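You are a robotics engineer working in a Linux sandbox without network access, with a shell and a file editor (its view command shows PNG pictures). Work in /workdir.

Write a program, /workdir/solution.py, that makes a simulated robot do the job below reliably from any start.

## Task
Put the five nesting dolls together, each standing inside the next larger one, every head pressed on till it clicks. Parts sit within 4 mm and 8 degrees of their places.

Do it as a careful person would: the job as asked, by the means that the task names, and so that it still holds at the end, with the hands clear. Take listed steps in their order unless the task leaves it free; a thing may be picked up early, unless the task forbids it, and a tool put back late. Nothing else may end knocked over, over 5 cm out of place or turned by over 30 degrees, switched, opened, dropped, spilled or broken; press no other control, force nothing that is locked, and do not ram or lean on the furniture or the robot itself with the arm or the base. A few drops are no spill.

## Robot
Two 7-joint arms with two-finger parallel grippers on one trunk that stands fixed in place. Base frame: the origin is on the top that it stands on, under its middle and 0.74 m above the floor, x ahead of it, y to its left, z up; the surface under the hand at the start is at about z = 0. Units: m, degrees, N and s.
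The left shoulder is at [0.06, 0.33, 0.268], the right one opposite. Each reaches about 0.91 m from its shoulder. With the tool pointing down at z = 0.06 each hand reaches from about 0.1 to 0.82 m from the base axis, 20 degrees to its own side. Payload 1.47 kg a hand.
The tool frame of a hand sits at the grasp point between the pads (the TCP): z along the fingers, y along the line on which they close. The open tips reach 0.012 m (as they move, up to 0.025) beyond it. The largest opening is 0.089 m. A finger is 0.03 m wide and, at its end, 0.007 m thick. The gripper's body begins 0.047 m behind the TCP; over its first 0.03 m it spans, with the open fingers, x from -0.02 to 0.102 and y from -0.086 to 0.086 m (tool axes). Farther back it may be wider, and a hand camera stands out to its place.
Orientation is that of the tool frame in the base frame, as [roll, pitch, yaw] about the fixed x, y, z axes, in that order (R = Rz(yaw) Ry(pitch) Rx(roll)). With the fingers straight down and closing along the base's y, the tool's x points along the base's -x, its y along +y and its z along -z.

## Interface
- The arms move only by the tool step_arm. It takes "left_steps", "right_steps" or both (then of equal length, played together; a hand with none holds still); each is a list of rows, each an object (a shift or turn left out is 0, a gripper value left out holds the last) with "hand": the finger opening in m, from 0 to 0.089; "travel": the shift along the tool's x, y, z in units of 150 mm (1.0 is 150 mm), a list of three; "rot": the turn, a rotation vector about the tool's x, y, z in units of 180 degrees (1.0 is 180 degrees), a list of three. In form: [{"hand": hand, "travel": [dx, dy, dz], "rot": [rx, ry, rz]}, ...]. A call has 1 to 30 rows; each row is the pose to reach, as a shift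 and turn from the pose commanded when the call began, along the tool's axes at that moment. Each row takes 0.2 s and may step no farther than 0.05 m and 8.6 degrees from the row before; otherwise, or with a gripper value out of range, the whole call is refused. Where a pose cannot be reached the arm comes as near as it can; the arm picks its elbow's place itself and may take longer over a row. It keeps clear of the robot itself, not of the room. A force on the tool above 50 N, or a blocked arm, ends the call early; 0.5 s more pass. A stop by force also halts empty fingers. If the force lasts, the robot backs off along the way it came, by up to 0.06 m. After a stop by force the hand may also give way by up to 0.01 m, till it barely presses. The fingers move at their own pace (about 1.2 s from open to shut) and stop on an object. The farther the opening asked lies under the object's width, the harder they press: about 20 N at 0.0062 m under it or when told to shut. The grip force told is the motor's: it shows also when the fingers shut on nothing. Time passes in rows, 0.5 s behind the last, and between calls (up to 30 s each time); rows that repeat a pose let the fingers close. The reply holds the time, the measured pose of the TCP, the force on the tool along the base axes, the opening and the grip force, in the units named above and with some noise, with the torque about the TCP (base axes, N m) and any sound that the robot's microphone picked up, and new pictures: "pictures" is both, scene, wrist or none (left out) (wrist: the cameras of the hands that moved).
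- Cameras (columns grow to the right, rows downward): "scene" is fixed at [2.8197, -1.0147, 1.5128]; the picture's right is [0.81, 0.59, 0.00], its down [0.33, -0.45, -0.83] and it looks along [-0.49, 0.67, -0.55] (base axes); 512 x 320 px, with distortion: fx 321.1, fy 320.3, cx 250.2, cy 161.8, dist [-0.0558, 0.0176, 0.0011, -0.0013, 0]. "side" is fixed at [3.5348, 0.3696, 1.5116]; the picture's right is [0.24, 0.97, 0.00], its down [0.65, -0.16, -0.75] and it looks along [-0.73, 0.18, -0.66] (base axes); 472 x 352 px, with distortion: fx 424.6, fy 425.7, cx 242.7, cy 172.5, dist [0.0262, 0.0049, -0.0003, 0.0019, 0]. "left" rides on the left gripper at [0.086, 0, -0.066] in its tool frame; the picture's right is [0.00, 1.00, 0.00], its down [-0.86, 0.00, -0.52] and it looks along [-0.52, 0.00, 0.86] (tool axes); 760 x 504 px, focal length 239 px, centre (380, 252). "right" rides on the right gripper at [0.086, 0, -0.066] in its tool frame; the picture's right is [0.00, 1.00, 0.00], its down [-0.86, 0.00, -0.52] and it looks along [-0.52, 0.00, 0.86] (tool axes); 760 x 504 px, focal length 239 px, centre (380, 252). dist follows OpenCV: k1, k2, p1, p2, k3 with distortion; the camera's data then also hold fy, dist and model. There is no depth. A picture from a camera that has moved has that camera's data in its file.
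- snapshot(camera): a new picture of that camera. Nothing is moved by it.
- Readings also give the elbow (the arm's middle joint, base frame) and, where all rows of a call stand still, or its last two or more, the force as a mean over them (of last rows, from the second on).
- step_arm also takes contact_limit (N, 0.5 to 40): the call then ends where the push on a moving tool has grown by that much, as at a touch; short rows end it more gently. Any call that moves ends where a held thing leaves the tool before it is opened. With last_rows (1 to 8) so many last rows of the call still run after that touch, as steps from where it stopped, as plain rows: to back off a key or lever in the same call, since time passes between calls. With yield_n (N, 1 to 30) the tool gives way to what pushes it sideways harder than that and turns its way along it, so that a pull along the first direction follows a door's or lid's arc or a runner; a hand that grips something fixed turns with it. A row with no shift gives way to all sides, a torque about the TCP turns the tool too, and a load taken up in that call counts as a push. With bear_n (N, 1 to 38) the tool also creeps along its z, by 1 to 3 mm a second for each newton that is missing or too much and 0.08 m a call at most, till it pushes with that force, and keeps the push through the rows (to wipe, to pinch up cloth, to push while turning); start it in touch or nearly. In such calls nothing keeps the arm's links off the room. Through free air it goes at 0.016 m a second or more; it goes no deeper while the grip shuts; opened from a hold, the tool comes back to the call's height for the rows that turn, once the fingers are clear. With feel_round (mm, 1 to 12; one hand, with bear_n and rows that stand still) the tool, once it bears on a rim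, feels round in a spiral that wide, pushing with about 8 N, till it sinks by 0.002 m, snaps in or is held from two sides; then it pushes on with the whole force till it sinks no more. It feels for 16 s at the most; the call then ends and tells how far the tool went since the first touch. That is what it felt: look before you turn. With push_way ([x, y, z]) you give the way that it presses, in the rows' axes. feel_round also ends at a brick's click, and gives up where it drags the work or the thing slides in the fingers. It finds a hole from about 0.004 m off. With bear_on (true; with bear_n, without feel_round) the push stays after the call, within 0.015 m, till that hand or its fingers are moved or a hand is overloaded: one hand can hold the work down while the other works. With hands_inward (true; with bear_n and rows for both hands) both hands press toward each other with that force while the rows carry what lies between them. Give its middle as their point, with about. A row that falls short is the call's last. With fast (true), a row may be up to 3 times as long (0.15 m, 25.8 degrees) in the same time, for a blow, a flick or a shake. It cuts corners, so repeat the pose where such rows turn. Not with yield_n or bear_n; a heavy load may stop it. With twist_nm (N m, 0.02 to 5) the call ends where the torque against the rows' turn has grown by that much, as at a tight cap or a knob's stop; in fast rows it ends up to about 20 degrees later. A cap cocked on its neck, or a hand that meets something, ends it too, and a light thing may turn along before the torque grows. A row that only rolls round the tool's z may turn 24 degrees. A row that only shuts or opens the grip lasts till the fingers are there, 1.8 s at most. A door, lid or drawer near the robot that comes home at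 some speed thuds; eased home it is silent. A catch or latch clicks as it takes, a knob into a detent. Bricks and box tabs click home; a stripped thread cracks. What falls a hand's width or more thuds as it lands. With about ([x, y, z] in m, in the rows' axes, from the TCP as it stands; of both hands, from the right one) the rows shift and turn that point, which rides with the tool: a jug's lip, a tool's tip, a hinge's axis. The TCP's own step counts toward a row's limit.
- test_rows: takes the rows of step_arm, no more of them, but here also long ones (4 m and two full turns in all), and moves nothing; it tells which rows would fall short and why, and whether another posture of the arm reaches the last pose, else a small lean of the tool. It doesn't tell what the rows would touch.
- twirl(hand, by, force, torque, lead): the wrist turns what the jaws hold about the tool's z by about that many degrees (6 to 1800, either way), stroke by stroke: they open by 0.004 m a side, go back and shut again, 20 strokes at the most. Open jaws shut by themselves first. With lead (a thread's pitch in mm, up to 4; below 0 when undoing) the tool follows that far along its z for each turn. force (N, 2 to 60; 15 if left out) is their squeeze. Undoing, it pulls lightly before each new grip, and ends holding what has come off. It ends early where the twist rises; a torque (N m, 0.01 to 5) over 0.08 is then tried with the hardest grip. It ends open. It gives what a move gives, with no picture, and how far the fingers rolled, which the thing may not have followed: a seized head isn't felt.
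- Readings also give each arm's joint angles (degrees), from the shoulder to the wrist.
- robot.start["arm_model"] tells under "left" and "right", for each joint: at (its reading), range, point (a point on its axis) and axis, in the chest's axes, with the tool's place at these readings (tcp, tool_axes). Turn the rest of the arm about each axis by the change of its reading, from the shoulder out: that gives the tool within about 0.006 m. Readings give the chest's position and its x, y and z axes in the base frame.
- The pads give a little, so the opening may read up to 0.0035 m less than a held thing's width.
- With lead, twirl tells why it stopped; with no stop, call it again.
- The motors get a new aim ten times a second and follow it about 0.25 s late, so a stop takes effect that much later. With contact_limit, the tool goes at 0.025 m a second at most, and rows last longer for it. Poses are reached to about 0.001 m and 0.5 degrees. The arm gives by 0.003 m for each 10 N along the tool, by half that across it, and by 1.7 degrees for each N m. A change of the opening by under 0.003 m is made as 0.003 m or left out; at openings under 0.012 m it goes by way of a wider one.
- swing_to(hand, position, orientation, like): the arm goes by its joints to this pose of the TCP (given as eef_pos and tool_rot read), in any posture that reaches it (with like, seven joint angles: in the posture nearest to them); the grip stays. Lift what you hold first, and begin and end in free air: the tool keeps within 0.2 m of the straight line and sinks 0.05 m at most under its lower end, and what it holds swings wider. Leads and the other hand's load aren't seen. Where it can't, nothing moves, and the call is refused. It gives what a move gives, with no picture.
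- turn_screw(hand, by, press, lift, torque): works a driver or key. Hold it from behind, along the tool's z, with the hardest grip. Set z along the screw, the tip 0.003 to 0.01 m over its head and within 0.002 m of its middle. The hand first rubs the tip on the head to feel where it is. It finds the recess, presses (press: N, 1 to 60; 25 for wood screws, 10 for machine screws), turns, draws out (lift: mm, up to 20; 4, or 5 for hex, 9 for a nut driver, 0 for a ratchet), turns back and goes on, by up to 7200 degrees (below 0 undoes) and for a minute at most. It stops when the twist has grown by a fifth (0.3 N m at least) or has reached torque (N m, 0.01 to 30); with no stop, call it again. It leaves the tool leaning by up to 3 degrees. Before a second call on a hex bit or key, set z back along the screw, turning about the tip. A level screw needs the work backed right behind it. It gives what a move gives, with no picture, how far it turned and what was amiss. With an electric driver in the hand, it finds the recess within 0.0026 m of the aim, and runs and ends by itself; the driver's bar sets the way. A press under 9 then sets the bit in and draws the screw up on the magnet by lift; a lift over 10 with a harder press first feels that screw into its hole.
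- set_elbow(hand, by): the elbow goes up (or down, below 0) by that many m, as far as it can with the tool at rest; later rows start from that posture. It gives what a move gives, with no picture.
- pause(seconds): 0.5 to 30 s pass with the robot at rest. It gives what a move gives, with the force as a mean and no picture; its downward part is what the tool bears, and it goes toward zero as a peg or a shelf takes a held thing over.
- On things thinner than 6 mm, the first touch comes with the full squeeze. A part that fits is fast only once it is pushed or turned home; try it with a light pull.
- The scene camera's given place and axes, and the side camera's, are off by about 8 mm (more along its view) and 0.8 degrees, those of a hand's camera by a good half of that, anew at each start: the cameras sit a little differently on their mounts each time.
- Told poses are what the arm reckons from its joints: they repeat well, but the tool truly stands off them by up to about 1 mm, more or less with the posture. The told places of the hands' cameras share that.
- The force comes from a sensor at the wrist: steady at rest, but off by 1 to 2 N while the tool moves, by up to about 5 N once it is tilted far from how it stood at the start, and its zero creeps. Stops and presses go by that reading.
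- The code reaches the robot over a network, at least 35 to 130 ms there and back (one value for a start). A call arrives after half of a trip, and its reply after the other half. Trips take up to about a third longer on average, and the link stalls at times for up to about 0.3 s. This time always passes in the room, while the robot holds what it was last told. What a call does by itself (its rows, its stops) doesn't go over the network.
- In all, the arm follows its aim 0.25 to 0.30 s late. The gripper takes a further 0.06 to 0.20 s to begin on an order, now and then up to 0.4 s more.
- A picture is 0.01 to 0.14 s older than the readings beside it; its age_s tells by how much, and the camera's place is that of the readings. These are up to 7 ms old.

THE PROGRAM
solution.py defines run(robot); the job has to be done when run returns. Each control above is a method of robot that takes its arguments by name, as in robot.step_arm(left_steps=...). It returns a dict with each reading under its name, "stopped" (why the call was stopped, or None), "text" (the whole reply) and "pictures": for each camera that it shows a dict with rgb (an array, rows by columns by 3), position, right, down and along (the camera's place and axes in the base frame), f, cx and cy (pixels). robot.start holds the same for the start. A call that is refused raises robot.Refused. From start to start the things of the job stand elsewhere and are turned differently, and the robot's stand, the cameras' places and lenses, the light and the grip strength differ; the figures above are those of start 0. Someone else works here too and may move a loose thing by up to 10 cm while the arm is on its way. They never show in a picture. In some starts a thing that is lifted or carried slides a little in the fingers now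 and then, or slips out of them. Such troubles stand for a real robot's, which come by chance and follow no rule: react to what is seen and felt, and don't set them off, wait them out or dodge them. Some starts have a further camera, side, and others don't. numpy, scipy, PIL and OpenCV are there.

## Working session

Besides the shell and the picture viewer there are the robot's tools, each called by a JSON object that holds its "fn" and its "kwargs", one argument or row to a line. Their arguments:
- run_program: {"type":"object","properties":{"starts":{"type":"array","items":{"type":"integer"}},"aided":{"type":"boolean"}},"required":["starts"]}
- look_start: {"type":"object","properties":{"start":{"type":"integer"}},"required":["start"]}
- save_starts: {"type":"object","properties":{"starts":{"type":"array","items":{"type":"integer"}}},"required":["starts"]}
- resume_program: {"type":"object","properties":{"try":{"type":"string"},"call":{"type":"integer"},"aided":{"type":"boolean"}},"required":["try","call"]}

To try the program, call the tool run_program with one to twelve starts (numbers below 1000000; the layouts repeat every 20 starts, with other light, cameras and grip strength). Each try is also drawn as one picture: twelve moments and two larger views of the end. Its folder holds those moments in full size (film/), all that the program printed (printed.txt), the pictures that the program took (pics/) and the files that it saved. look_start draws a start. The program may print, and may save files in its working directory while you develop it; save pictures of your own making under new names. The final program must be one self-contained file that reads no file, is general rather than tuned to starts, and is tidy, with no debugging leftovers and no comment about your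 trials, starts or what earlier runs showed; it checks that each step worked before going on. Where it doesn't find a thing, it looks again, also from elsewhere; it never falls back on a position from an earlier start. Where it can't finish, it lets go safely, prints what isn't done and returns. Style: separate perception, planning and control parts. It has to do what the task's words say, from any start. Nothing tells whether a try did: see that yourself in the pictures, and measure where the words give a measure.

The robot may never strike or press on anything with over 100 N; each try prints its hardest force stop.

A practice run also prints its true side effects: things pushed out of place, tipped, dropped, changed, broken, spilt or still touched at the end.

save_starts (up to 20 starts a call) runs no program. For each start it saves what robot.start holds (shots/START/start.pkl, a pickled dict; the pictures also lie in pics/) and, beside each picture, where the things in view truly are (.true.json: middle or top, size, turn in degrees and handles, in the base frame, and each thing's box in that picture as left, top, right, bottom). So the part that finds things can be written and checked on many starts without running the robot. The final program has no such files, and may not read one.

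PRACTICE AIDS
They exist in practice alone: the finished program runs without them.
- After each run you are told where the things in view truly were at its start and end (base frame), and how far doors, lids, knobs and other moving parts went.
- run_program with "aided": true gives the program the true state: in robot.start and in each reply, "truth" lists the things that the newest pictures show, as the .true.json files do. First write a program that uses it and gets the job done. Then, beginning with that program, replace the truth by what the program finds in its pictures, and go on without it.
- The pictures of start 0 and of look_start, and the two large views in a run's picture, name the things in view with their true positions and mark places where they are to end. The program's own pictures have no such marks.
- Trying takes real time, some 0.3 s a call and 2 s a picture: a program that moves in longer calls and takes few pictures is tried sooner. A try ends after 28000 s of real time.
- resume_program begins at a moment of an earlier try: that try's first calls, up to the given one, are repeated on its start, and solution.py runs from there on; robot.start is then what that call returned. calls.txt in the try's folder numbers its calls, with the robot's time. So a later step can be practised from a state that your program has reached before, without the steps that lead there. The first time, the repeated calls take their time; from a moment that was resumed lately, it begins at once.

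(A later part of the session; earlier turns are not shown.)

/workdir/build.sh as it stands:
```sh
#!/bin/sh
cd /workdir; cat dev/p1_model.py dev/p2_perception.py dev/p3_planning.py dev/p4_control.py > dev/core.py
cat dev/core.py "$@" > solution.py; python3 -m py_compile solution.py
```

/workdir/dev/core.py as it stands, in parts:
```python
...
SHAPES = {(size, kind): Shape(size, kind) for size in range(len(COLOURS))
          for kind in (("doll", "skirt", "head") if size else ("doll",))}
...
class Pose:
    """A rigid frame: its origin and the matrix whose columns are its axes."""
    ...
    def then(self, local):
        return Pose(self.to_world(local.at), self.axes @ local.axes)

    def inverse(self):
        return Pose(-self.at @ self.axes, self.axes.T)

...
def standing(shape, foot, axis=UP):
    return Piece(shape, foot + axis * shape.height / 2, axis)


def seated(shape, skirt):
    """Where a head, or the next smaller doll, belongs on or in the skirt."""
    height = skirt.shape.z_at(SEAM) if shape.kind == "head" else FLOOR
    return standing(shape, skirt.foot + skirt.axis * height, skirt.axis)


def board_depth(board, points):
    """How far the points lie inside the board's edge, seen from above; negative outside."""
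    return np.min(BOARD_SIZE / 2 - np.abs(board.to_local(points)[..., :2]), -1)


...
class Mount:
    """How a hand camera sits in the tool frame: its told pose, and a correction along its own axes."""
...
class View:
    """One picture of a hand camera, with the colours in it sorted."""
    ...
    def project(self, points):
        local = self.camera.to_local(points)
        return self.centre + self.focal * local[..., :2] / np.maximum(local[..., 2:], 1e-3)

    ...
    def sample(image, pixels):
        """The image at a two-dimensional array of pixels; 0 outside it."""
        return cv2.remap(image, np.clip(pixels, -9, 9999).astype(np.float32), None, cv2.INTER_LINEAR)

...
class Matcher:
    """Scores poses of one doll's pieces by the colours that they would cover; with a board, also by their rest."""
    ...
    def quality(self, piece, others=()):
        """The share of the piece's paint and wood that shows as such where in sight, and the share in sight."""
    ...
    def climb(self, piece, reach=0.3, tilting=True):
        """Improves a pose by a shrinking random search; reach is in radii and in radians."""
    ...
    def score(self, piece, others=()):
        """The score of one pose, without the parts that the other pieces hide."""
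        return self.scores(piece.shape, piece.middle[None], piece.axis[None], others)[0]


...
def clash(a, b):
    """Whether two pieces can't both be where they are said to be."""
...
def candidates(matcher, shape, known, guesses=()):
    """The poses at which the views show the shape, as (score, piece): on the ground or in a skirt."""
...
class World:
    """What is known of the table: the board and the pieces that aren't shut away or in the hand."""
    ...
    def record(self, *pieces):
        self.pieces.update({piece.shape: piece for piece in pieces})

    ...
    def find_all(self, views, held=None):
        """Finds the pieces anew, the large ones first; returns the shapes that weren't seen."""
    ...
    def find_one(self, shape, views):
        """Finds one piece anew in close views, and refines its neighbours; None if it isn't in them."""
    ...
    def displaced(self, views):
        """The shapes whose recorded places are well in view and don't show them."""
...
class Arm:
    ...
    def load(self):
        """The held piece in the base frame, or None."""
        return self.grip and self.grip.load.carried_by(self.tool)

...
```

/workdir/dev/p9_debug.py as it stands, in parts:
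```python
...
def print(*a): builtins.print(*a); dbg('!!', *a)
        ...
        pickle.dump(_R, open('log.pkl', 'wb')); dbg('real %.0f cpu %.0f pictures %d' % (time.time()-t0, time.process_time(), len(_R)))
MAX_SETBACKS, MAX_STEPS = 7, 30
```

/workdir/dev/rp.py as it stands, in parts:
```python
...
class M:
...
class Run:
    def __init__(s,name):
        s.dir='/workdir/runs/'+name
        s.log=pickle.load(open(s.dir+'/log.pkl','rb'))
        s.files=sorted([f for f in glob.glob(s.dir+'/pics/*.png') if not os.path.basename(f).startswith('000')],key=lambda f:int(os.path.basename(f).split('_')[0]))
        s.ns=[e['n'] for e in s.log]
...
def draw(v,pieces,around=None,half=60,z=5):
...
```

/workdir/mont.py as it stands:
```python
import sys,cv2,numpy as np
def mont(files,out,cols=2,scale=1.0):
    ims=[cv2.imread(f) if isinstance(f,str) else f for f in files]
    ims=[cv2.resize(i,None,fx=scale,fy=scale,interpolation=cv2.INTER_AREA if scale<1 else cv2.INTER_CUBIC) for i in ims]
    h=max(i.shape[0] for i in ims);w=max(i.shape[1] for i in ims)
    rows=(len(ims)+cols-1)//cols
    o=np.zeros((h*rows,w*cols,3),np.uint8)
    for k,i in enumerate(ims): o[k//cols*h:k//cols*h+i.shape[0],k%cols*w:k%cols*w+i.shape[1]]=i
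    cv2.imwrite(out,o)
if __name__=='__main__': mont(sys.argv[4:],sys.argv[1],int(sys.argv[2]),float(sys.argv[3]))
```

```bash
cd /workdir; cat > /tmp/d.py <<'E'
import sys,glob,cv2
sys.path.insert(0,'/workdir'); sys.path.insert(0,'/workdir/dev')
from mont import mont
ims=[]
num=lambda f:int(f.split('/')[-1].split('_')[0])
for spec in sys.argv[2:]:
    run,a,b=spec.split(':')
    for f in sorted(glob.glob(f'/workdir/runs/{run}/pics/*.png'),key=num):
        n=num(f)
        if int(a)<=n<=int(b):
            im=cv2.resize(cv2.imread(f)[:400,80:680],(300,200),interpolation=cv2.INTER_AREA)
            cv2.putText(im,f'{run[9:]} {n}',(2,14),0,.5,(0,255,255),1); ims.append(im)
mont(ims,sys.argv[1],6)
E
ls runs/026_start219249/pics/*.png | sed 's/.*\///; s/_.*//' | sort -n | tr '\n' ' '; ./py /tmp/d.py v/b.png 026_start219249:340:470; grep -v "s step_arm$\|s test_rows$" runs/026_start219249/calls.txt | head -50; ls runs/026_start219249/film
```

```text
000 000 000 000 008 011 015 019 023 026 030 033 037 043 046 052 056 063 071 073 083 086 092 095 103 111 119 122 128 131 138 145 153 156 161 165 170 177 179 187 190 196 199 204 212 214 223 226 232 235 241 249 251 259 262 267 271 276 284 286 294 297 303 306 312 319 321 328 331 337 340 345 353 355 363 366 370 373 376 379 382 387 390 393 396 399 408 411 414 417 424 427 430 433 436 442 446 449 452 455 461 464 468 471 478 481 484 488 494 497 500 503 506 512 516 519 522 525 531 534 537 540 548 551 554 557 563 566 569 573 576 582 586 589 592 596 602 605 608 611 618 621 624 628 634 637 640 643 646 652 656 660 663 666 672 675 678 681 688 692 695 698 704 707 710 713 716 722 726 729 732 735 741 744 747 750 757 760 764 767 773 776 779 782 785 791 794 797 800 804 810 813 816 819 826 829 832 835 841 845 848 851 854 860 863 866 869 872 878 881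 884 888 895 898 901 904 907 910 913 916 919 925 929 932 935 938 944 947 950 953 960 963 966 969 975 979 982 985 988 994 997 1000 1003 1006 1012 1015 1018 1021 1029 1032 1035 1038 1044 1047 1050 1053 1056 1062 1065 1068 1071 1075 1081 1084 1087 1090 1097 1100 1103 1111 1114 1118 1121 1124 1129 1141 1144 1147 1158 1161 1164 1175 1178 1182 1186 1189 1193 1196 1199 1203 1206 1210 1213 1216 1220 1223 1228 1231 1234 1241 1244 1247 1251 1254 1257 1260 1263 1267 1270 1274 1277 1280 1285 1288 1292 1295 1298 1301 1304 1307 1310 1317 1320 1323 1326 1329 1334 1337 1344 1350 1352 1359 1362 1 4.2 s swing_to
2 7.2 s swing_to
3 10.8 s swing_to
362 525.4 s swing_to
429 626.9 s swing_to
496 728.4 s swing_to
564 832.1 s swing_to
632 935.5 s swing_to
699 1036.2 s swing_to
766 1136.1 s swing_to
833 1236.5 s swing_to
897 1337.1 s swing_to
964 1437.0 s swing_to
1031 1535.9 s swing_to
1074 1606.2 s swing_to
1091 1635.3 s swing_to
1108 1664.9 s swing_to
1172 1785.6 s swing_to
1247 1920.3 s swing_to
1297 1996.8 s swing_to
00_0s.png
01_64s.png
02_109s.png
03_178s.png
04_282s.png
05_443s.png
06_725s.png
07_894s.png
08_1104s.png
09_1361s.png
10_1675s.png
11_1997s.png
```

View /workdir/v/b.png

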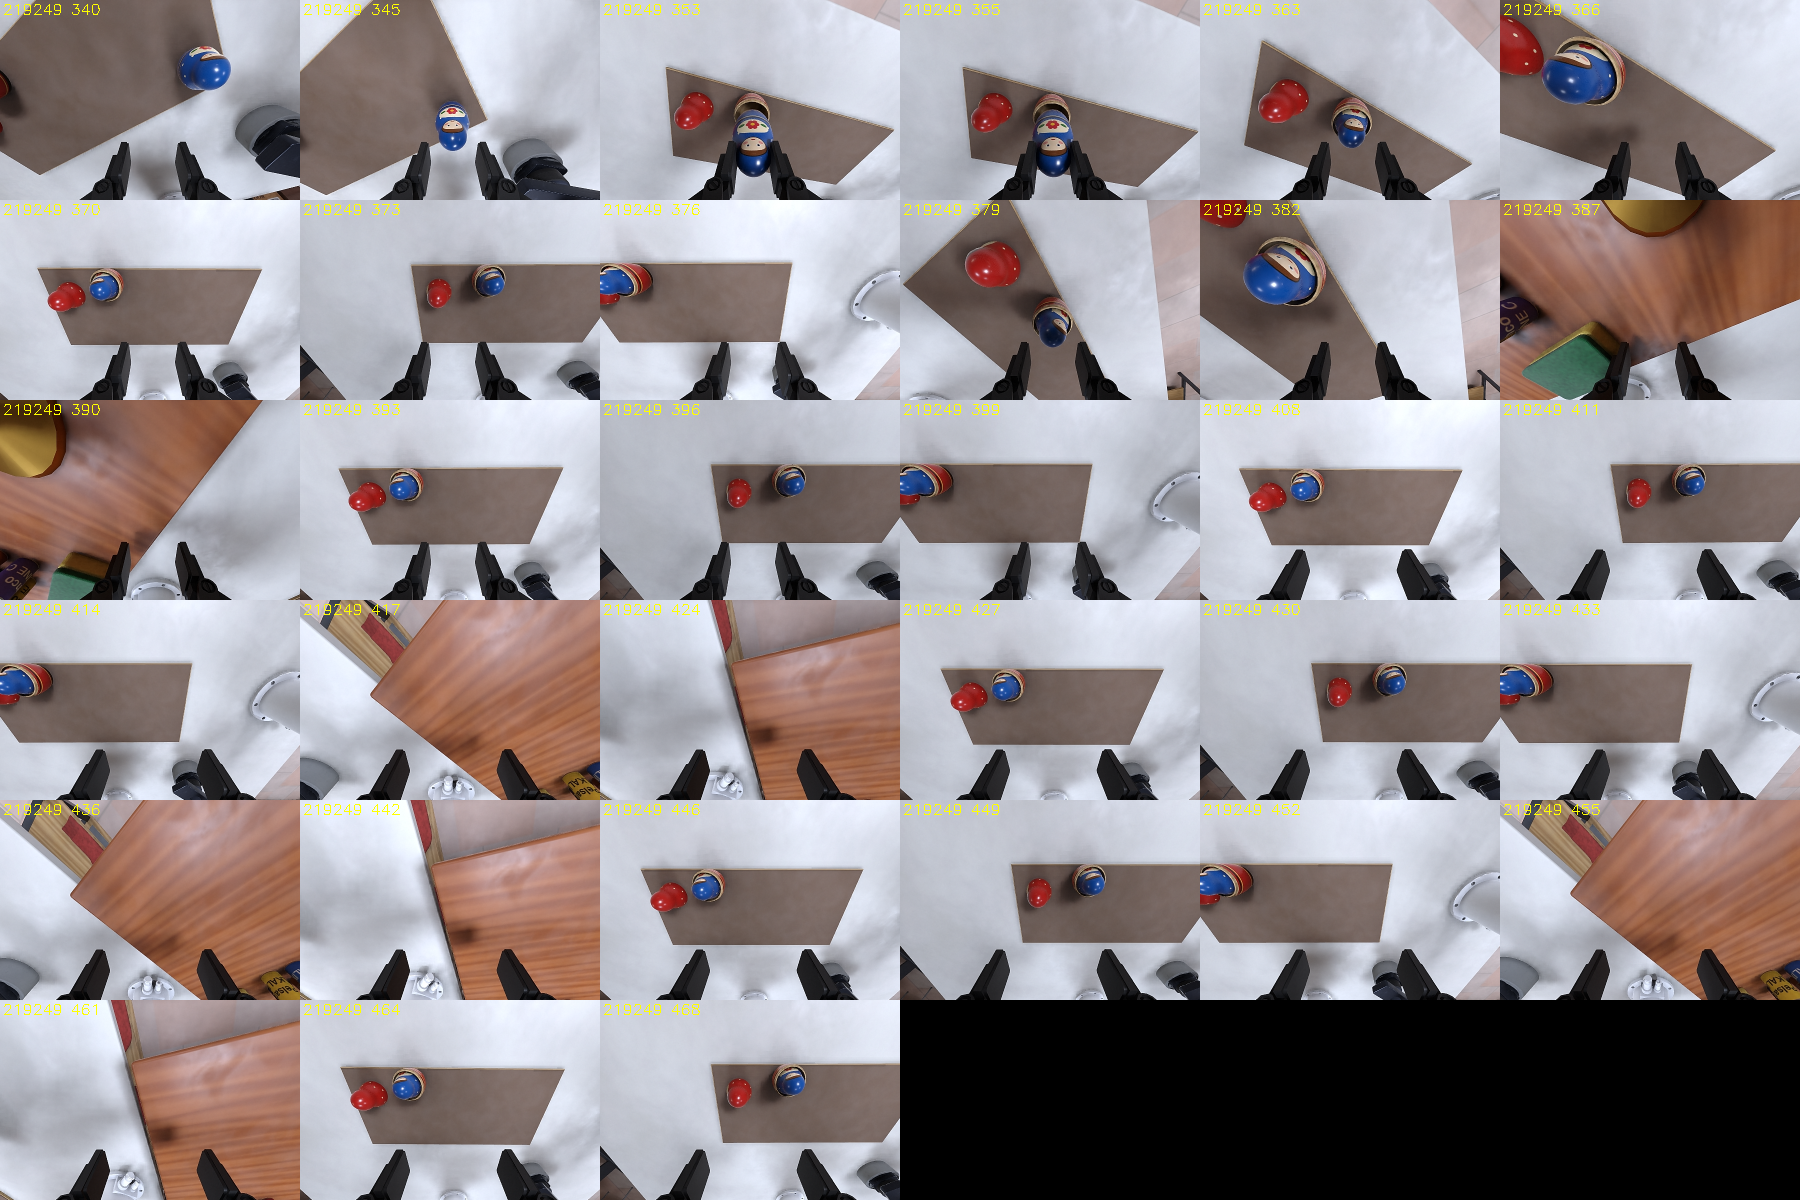

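View /workdir/runs/026_start219249/film.png

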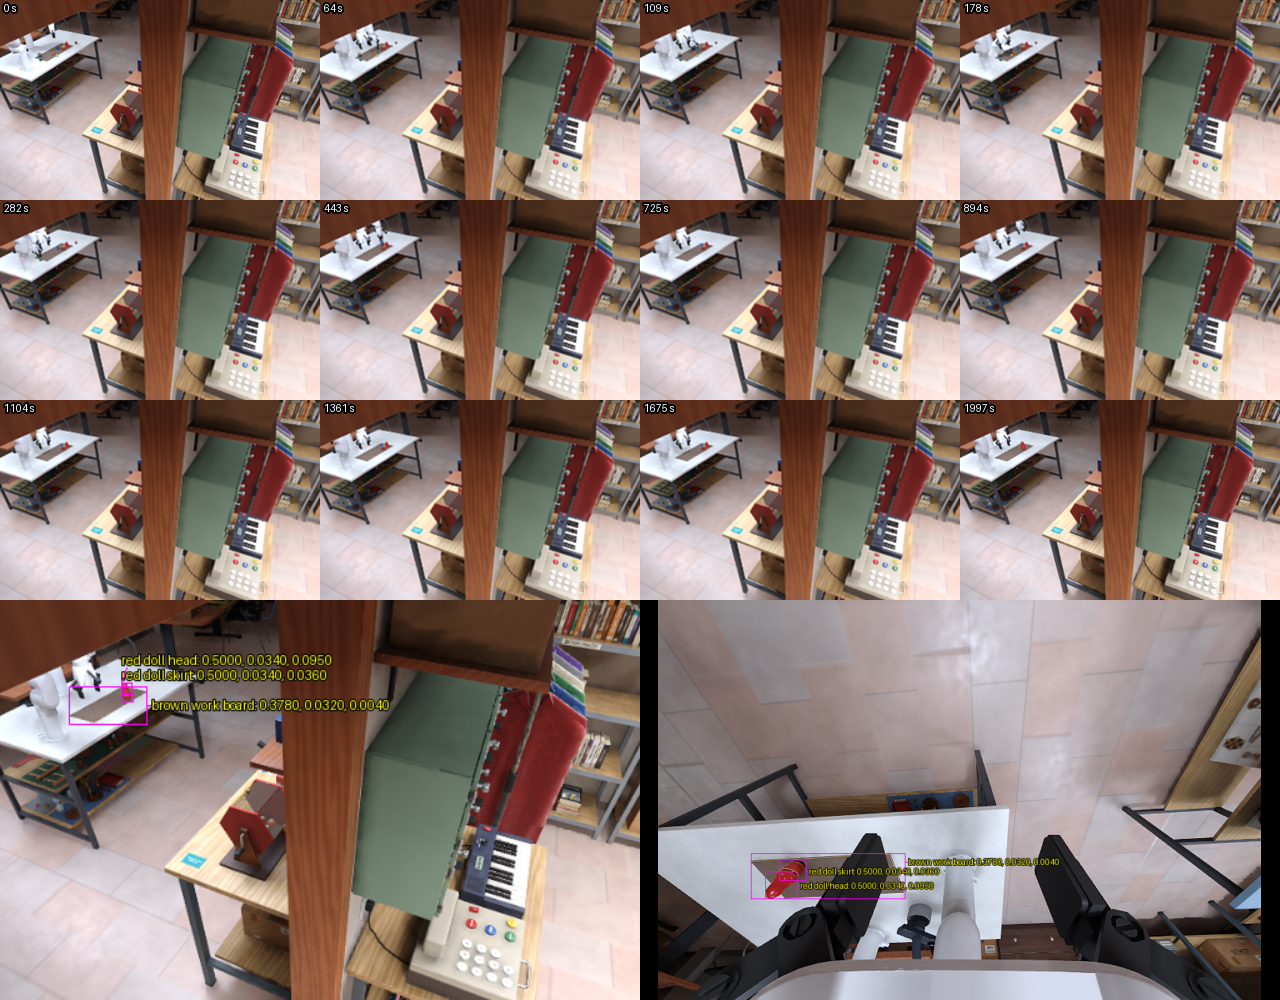

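```bash
cd /workdir && ./py /tmp/d.py v/b.png 026_start219249:1110:1200 026_start886686:385:470; ./build.sh dev/p9_debug.py && sed -i 's/^MAX_SETBACKS, MAX_STEPS = 7, 30/MAX_SETBACKS, MAX_STEPS = 1, 30/' solution.py && tail -1 solution.py
```

```text
MAX_SETBACKS, MAX_STEPS = 1, 30
```

View /workdir/v/b.png

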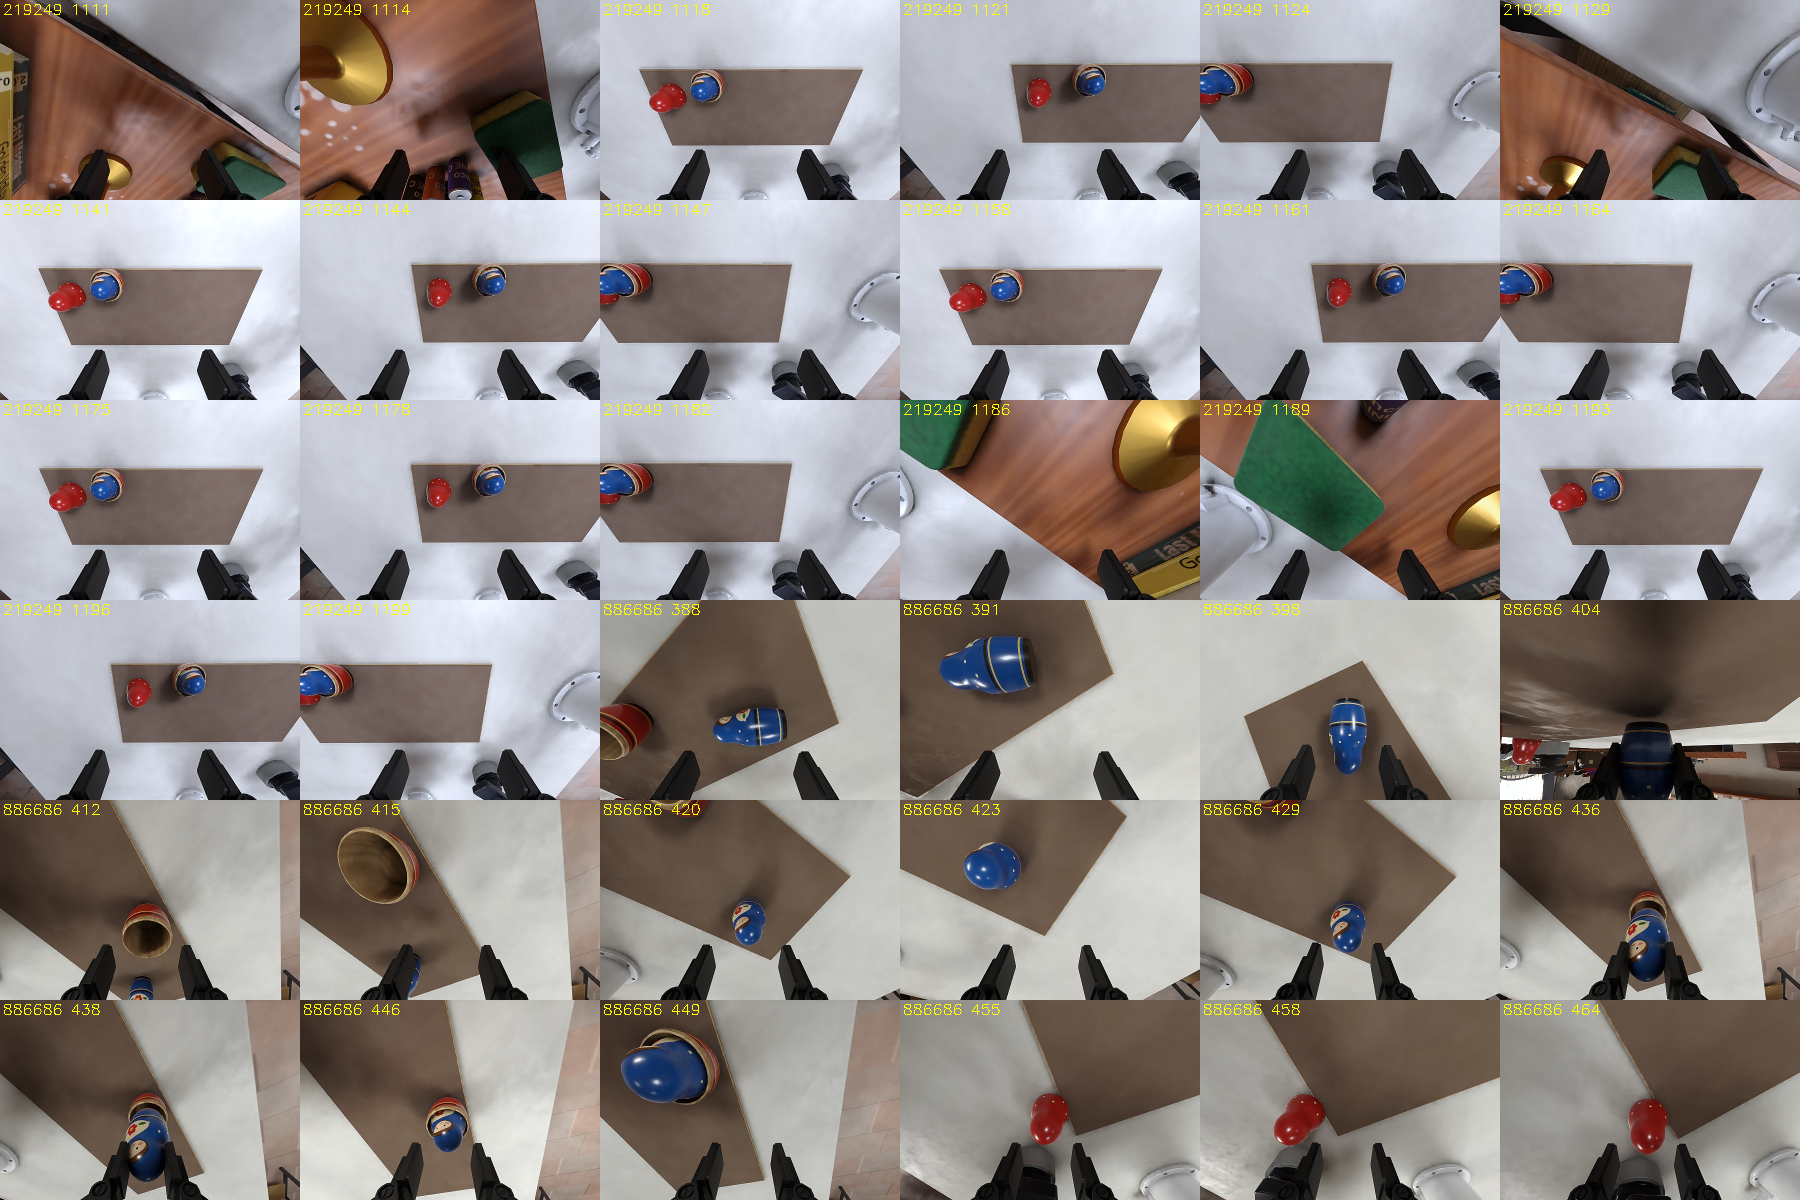

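{"fn": "run_program", "kwargs": {
  "starts": [219249],
  "aided": true
}}

```text
start 219249: the program ran to its end; ended at 475 s after 334 calls; force stops 0; side effects: none; picture: runs/027_start219249/film.png
truly, at the start (base frame, m): red doll skirt middle [0.499, 0.036, 0.036], turned 158.0 degrees; blue doll skirt middle [0.194, -0.067, 0.029], turned 45.0 degrees; green doll skirt middle [0.677, 0.194, 0.017], turned -31.0 degrees; yellow doll skirt middle [0.379, -0.048, 0.02], turned 3.0 degrees; orange baby doll middle [0.343, -0.081, 0.022], turned 97.0 degrees; yellow doll head middle [0.407, -0.129, 0.011], turned 30.0 degrees; green doll head middle [0.203, -0.168, 0.024], turned 145.0 degrees; blue doll head middle [0.431, 0.086, 0.034], turned 62.0 degrees; red doll head middle [0.549, 0.13, 0.043], turned 145.0 degrees; brown work board middle [0.378, 0.032, 0.004], turned 45.0 degrees
truly, at the end (base frame, m): red doll skirt middle [0.499, 0.035, 0.036], turned 160.0 degrees; blue doll skirt middle [0.5, 0.035, 0.033], turned 92.0 degrees; green doll skirt middle [0.5, 0.035, 0.032], turned -44.0 degrees; yellow doll skirt middle [0.5, 0.034, 0.032], turned 21.0 degrees; orange baby doll middle [0.499, 0.034, 0.038], turned 108.0 degrees; yellow doll head middle [0.5, 0.034, 0.053], turned 78.0 degrees; green doll head middle [0.5, 0.035, 0.064], turned -149.0 degrees; blue doll head middle [0.5, 0.035, 0.078], turned 63.0 degrees; red doll head middle [0.499, 0.035, 0.095], turned 132.0 degrees; brown work board middle [0.378, 0.032, 0.004], turned 45.0 degrees
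All five dolls are nested and every head has clicked on.
```

```bash
cd /workdir && cat runs/026_start219249/pics/363_left.json; echo; cat > dev/rq.py <<'E'
"""Replay of a run without a log, with the camera mount of a logged run on the same start."""
from rp import *
import json
class Plain:
    def __init__(s,name,logged):
        s.dir='/workdir/runs/'+name; s.L=Run(logged); e=s.L.log[-1]; s.h=h=e['h']; r=e['r']
        tool=Pose(np.array(r[h+'_eef_pos']),Rotation.from_euler('xyz',r[h+'_tool_rot'],degrees=True).as_matrix())
        s.told=Mount(e['pic'],tool).told; s.mount=M(e['mount']); s.board=Pose(*e['board'])
        s.ns=sorted(int(os.path.basename(f).split('_')[0]) for f in glob.glob(f'{s.dir}/pics/*_{h}.png'))
    def view(s,n,opening=0.089):
        j=json.load(open(f'{s.dir}/pics/{n:03d}_{s.h}.json')); rgb=cv2.imread(f'{s.dir}/pics/{n:03d}_{s.h}.png')[...,::-1].copy()
        cam=Pose(np.array(j['position']),Rotation.from_matrix(np.array([j['right'],j['down'],j['along']]).T).as_matrix())
        v=View(dict(j,rgb=rgb),s.mount,cam.then(s.told.inverse()),opening); v.rgb=rgb; return v
E
cat > /tmp/h.py <<'E'
import sys; sys.path.insert(0,'/workdir/dev')
from rq import *
P=Plain('026_start219249','027_start219249')
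sk=standing(SHAPES[4,'skirt'],np.array([.4985,.0355,.007])); hd=standing(SHAPES[4,'head'],np.array([.5485,.13,.007])); dl=seated(SHAPES[3,'doll'],sk)
def W():
    w=World(P.board); w.closed=3; w.filled=3; w.record(sk,hd,dl); return w
ims=[]
for ns in ((363,366),(379,382)):
    vs=[P.view(n,0.048) for n in ns]; w=W()
    m=Matcher(4,vs,[hd,dl],P.board)
    print(ns,'truth q',m.quality(sk,[hd,dl]),m.score(sk),'climb',f(c:=m.climb(sk,.15)),m.quality(c,[hd,dl]),m.score(c),clash(c,dl))
    print('  one',f(w.find_one(sk.shape,vs)),[s.name for s in w.displaced(vs)])
    for v in vs:
        ims.append(draw(v,[sk],sk.middle,80,3)); r=v.rgb; v.rgb=(np.dstack([v.paints[4],v.wood,v.plain])*255).astype(np.uint8); ims.append(draw(v,[sk],sk.middle,80,3))
for ns,o in (((370,373,376),.048),((393,396,399),.048),((408,411,414),.089),((427,430,433),.089),((1118,1121,1124),.089)):
    vs=[P.view(n,o) for n in ns]; w=W(); m=Matcher(4,vs,[],P.board)
    print(ns,'truth q',m.quality(sk,[]),m.quality(sk,[dl]),m.score(sk),m.score(sk,[dl]),'head',m.score(hd))
    print('  all',[s.name for s in w.find_all(vs)],[f(p) for p in w.pieces.values()])
    w=W(); w.pieces.clear(); print('  all, no prior',[s.name for s in w.find_all(vs)],[f(p) for p in w.pieces.values()])
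    print('  ',[(round(s),f(p)) for s,p in sorted(candidates(m,sk.shape,[],[sk]),key=lambda c:-c[0])[:6]])
for n in (387,390,417,424,1111,1114,1129,1186): print(n,P.view(n).tool.at*1e3)
mont(ims,'/workdir/v/b.png',4)
E
./py /tmp/h.py; ./py /tmp/d.py v/a.png 026_start886686:290:390
```

```text
{"position": [0.5824, 0.0141, 0.2065], "right": [-0.2556, -0.9668, 0.0003], "down": [-0.8296, 0.2195, 0.5134], "along": [-0.4964, 0.131, -0.8581], "f": 239.1, "cx": 380.0, "cy": 252.0, "age_s": 0.017}
(363, 366) truth q (np.float64(0.6078973598604392), np.float64(0.9079604592338074)) -902.1429229327393 climb red skirt[497.5  38.   34.1] t7.2 (np.float64(0.4485897826513218), np.float64(0.8861263948402157)) 58.862867359247986 False
  one red skirt[498.4  36.4  35.3] t0.0 []
(379, 382) truth q (np.float64(0.6483186197555246), np.float64(0.9030726682265842)) -1342.2937882657238 climb red skirt[496.7  38.4  35. ] t7.4 (np.float64(0.3424006571666542), np.float64(0.8974114935607111)) 87.25050574615051 False
  one red skirt[ 85.7 475.4  22.3] t17.5 []
(370, 373, 376) truth q (np.float64(0.6044889084012356), np.float64(1.0)) (np.float64(0.6404077930543377), np.float64(0.9439124803872361)) 20.845806691145015 250.80576606426393 head 3891.8878554500743
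  all [] ['red skirt[498.7  36.5  35.5] t0.0', 'red head[548.  131.3  43.4] t0.0', 'blue doll[496.   34.8  58.7] t7.8']
  all, no prior [] ['red skirt[-108.5  326.4   33.2] t133.8', 'red head[548.  131.3  43.4] t0.0', 'blue doll[498.4  36.7  58.3] t0.7']
   [(2202, 'red skirt[550.6 119.   36.1] t83.0'), (2200, 'red skirt[551.4 118.6  36.3] t85.2'), (2188, 'red skirt[551. 119.  35.] t84.0'), (2152, 'red skirt[551.5 117.7  35.6] t86.3'), (2125, 'red skirt[550.1 118.2  35.3] t85.7'), (1871, 'red skirt[546.8 124.1  34.7] t77.8')]
(393, 396, 399) truth q (np.float64(0.624542920811866), np.float64(1.0)) (np.float64(0.6620286595854781), np.float64(0.9433774682850086)) 44.31403479280641 258.6101278521422 head 3889.8511260070036
  all [] ['red skirt[498.4  36.4  35.5] t0.0', 'red head[547.5 131.6  43. ] t0.0', 'blue doll[496.7  35.3  58.4] t5.7']
  all, no prior [] ['red skirt[-105.   327.2   34.4] t134.0', 'red head[547.5 131.6  43. ] t0.0', 'blue doll[498.6  36.6  58.7] t0.5']
   [(2184, 'red skirt[550.4 119.4  35.6] t81.4'), (2156, 'red skirt[550.  122.7  34.9] t82.4'), (2143, 'red skirt[550.2 122.4  35.1] t82.9'), (2141, 'red skirt[550.  117.3  35.5] t85.5'), (2123, 'red skirt[551.1 118.5  35.2] t83.2'), (1817, 'red skirt[546.3 127.8  34.9] t84.3')]
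(408, 411, 414) truth q (np.float64(0.6219640742578574), np.float64(1.0)) (np.float64(0.6596524569293294), np.float64(0.94254979133844)) 41.001896022301366 304.3336500503532 head 3891.391190825284
  all [] ['red skirt[498.3  36.6  35.3] t0.0', 'red head[547.5 131.7  43. ] t0.0', 'blue doll[498.1  37.   58.3] t1.8']
  all, no prior [] ['red skirt[ 62.9 533.6  27.8] t21.4', 'red head[547.5 131.6  43. ] t0.0', 'blue doll[498.4  36.7  58.2] t0.8']
   [(2186, 'red skirt[550.2 118.9  35.6] t82.9'), (2178, 'red skirt[550.2 119.2  35. ] t82.6'), (2174, 'red skirt[550.5 119.   36.1] t82.6'), (2171, 'red skirt[551.1 117.9  34.8] t86.2'), (2168, 'red skirt[552.1 122.1  37.8] t93.9'), (1799, 'red skirt[545.8 128.1  34. ] t83.9')]
(427, 430, 433) truth q (np.float64(0.6111817273484694), np.float64(1.0)) (np.float64(0.6485268196098509), np.float64(0.9424155005897088)) -2.5839838370453663 264.1727224250143 head 3904.1093169703063
  all [] ['red skirt[498.7  36.4  35.2] t0.0', 'red head[547.9 131.2  43. ] t0.0', 'blue doll[496.   35.1  58.1] t7.5']
  all, no prior [] ['red skirt[ 53.7 530.9  26.8] t21.3', 'red head[547.9 131.2  43. ] t0.0', 'blue doll[498.6  36.8  58.2] t0.6']
   [(2218, 'red skirt[550.7 119.2  35.2] t83.2'), (2202, 'red skirt[550.9 118.1  35.4] t85.3'), (2160, 'red skirt[550.1 120.5  35.4] t81.8'), (2146, 'red skirt[550.1 119.5  35.3] t84.5'), (2143, 'red skirt[549.4 120.1  35.2] t83.1'), (1910, 'red skirt[545.6 119.2  34.2] t78.4')]
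(1118, 1121, 1124) truth q (np.float64(0.6237740709007041), np.float64(1.0)) (np.float64(0.6606291832544773), np.float64(0.9442121037217691)) 2.615325105291447 253.6888164216285 head 3929.140507380305
  all [] ['red skirt[498.5  36.5  35.5] t0.0', 'red head[547.9 131.2  43.3] t0.0', 'blue doll[498.6  37.1  58.5] t1.3']
  all, no prior [] ['red skirt[ 65.7 535.   27.5] t21.5', 'red head[547.8 131.2  43.3] t0.0', 'blue doll[498.7  36.5  58.7] t1.0']
   [(2141, 'red skirt[548.3 120.9  35.5] t79.5'), (2140, 'red skirt[550.9 122.3  35.9] t85.8'), (2137, 'red skirt[550.2 118.4  35.1] t85.8'), (2133, 'red skirt[549.8 119.6  36.2] t84.3'), (2117, 'red skirt[550.1 119.2  35.3] t82.6'), (1950, 'red skirt[546.2 118.5  34.5] t79.4')]
387 [ 66.1 545.9 102.1]
390 [102.3 546.2 102.2]
417 [-175.2  316.   118.3]
424 [-163.8  283.8  118.1]
1111 [ 72.2 594.3 109.3]
1114 [-30.  567.9 107.6]
1129 [ 61.7 537.7 108.2]
1186 [123.4 590.  106.5]
```

View /workdir/v/b.png

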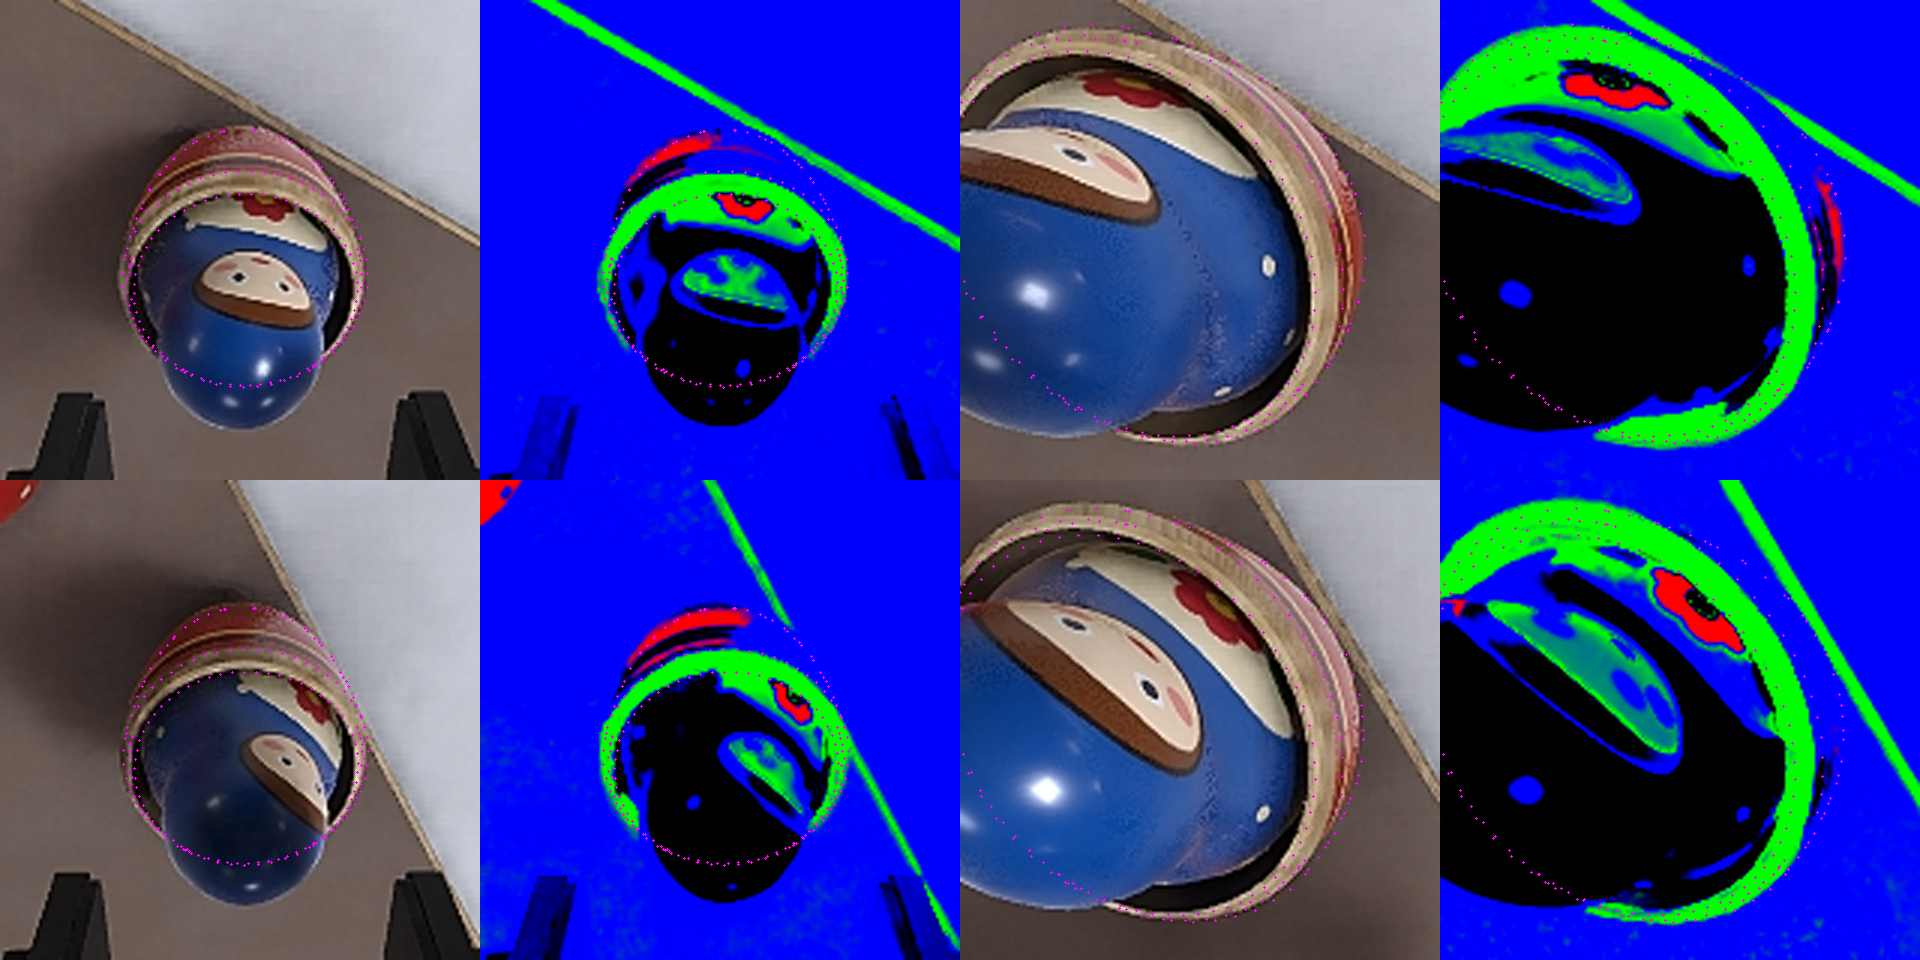

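View /workdir/v/a.png

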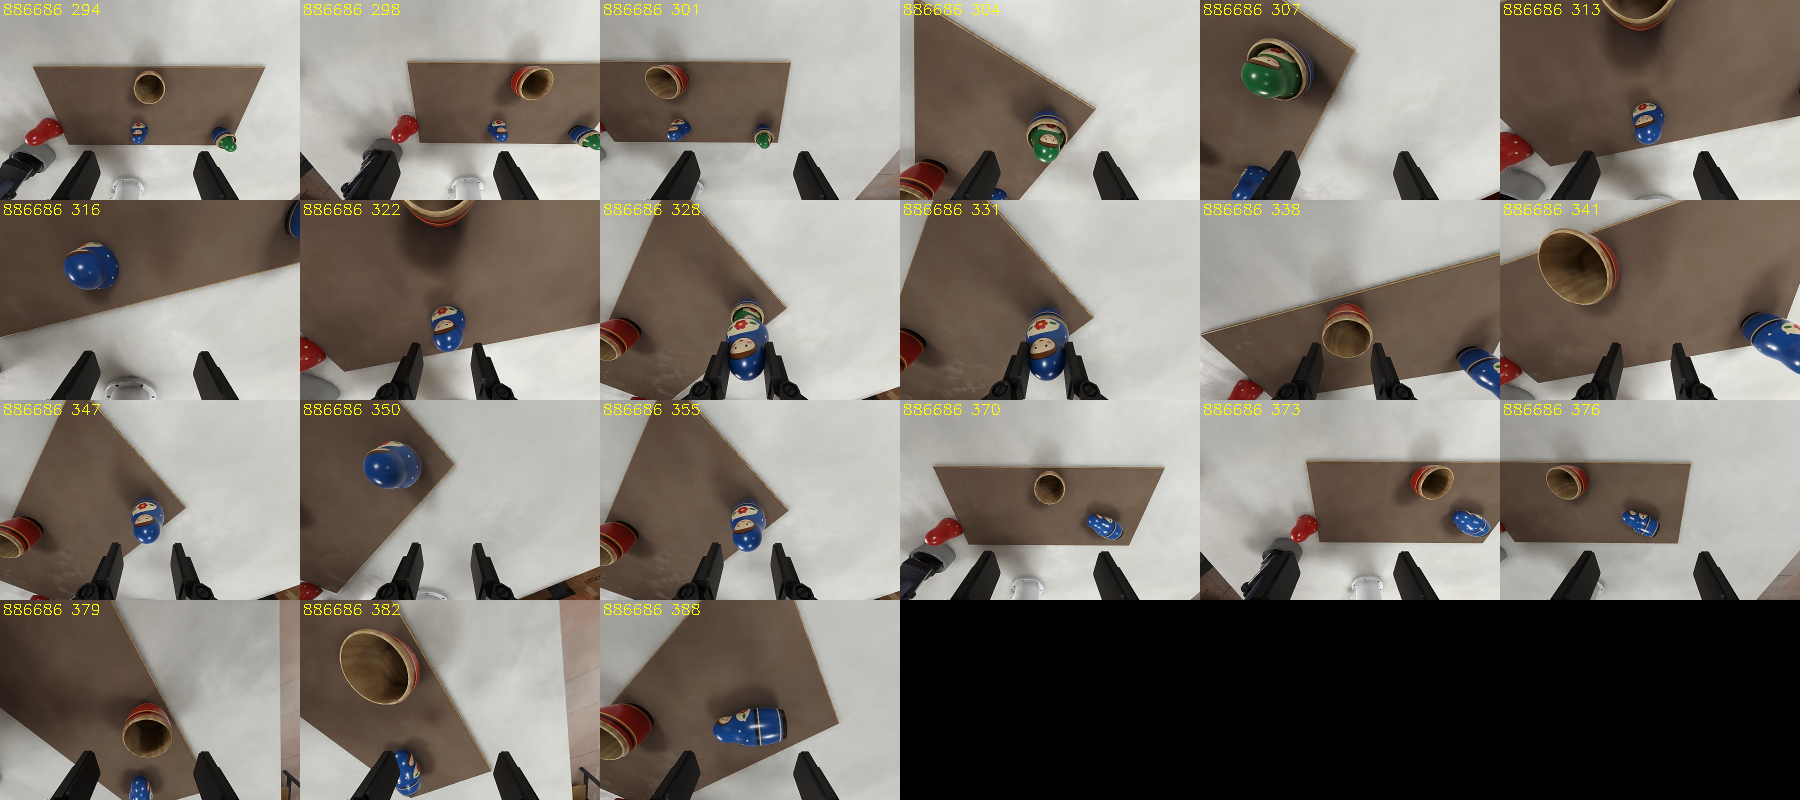

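```bash
cd /workdir && cat > /tmp/i.py <<'E'
import sys; sys.path.insert(0,'/workdir/dev')
from rp import *
names={}
for d in sorted(glob.glob('/workdir/runs/01[2-7]*')+glob.glob('/workdir/runs/023*')):
    if os.path.exists(d+'/log.pkl'): names.setdefault(int(d.split('start')[1])%20,os.path.basename(d))
ims=[]
for k in sorted(names):
    R=Run(names[k]); B=Pose(*R.log[-1]['board'])
    x,y=np.meshgrid(np.arange(1.0,-.4,-.004),np.arange(.75,-.75,-.004),indexing='ij'); pl=np.dstack([x,y,0*x])
    st=[]
    for i in list(range(9))+list(range(9,len(R.log),6))[:10]:
        v=R.view(i); px=v.project(pl); o=v.sample(v.open,px)>.99; c=v.sample(v.image,px); c[~o]=np.nan; st.append(c)
    import warnings; warnings.simplefilter('ignore')
    im=np.clip(np.nan_to_num(np.nanmedian(st,0))*210,0,255).astype(np.uint8)[...,::-1].copy()
    d=board_depth(B,pl); im[np.abs(d+.25)<.003]=(255,0,255); cv2.putText(im,str(k),(5,20),0,.7,(0,255,255),2); ims.append(im)
mont(ims,'/workdir/v/b.png',5)
E
./py /tmp/i.py
```

```text
(no output)
```

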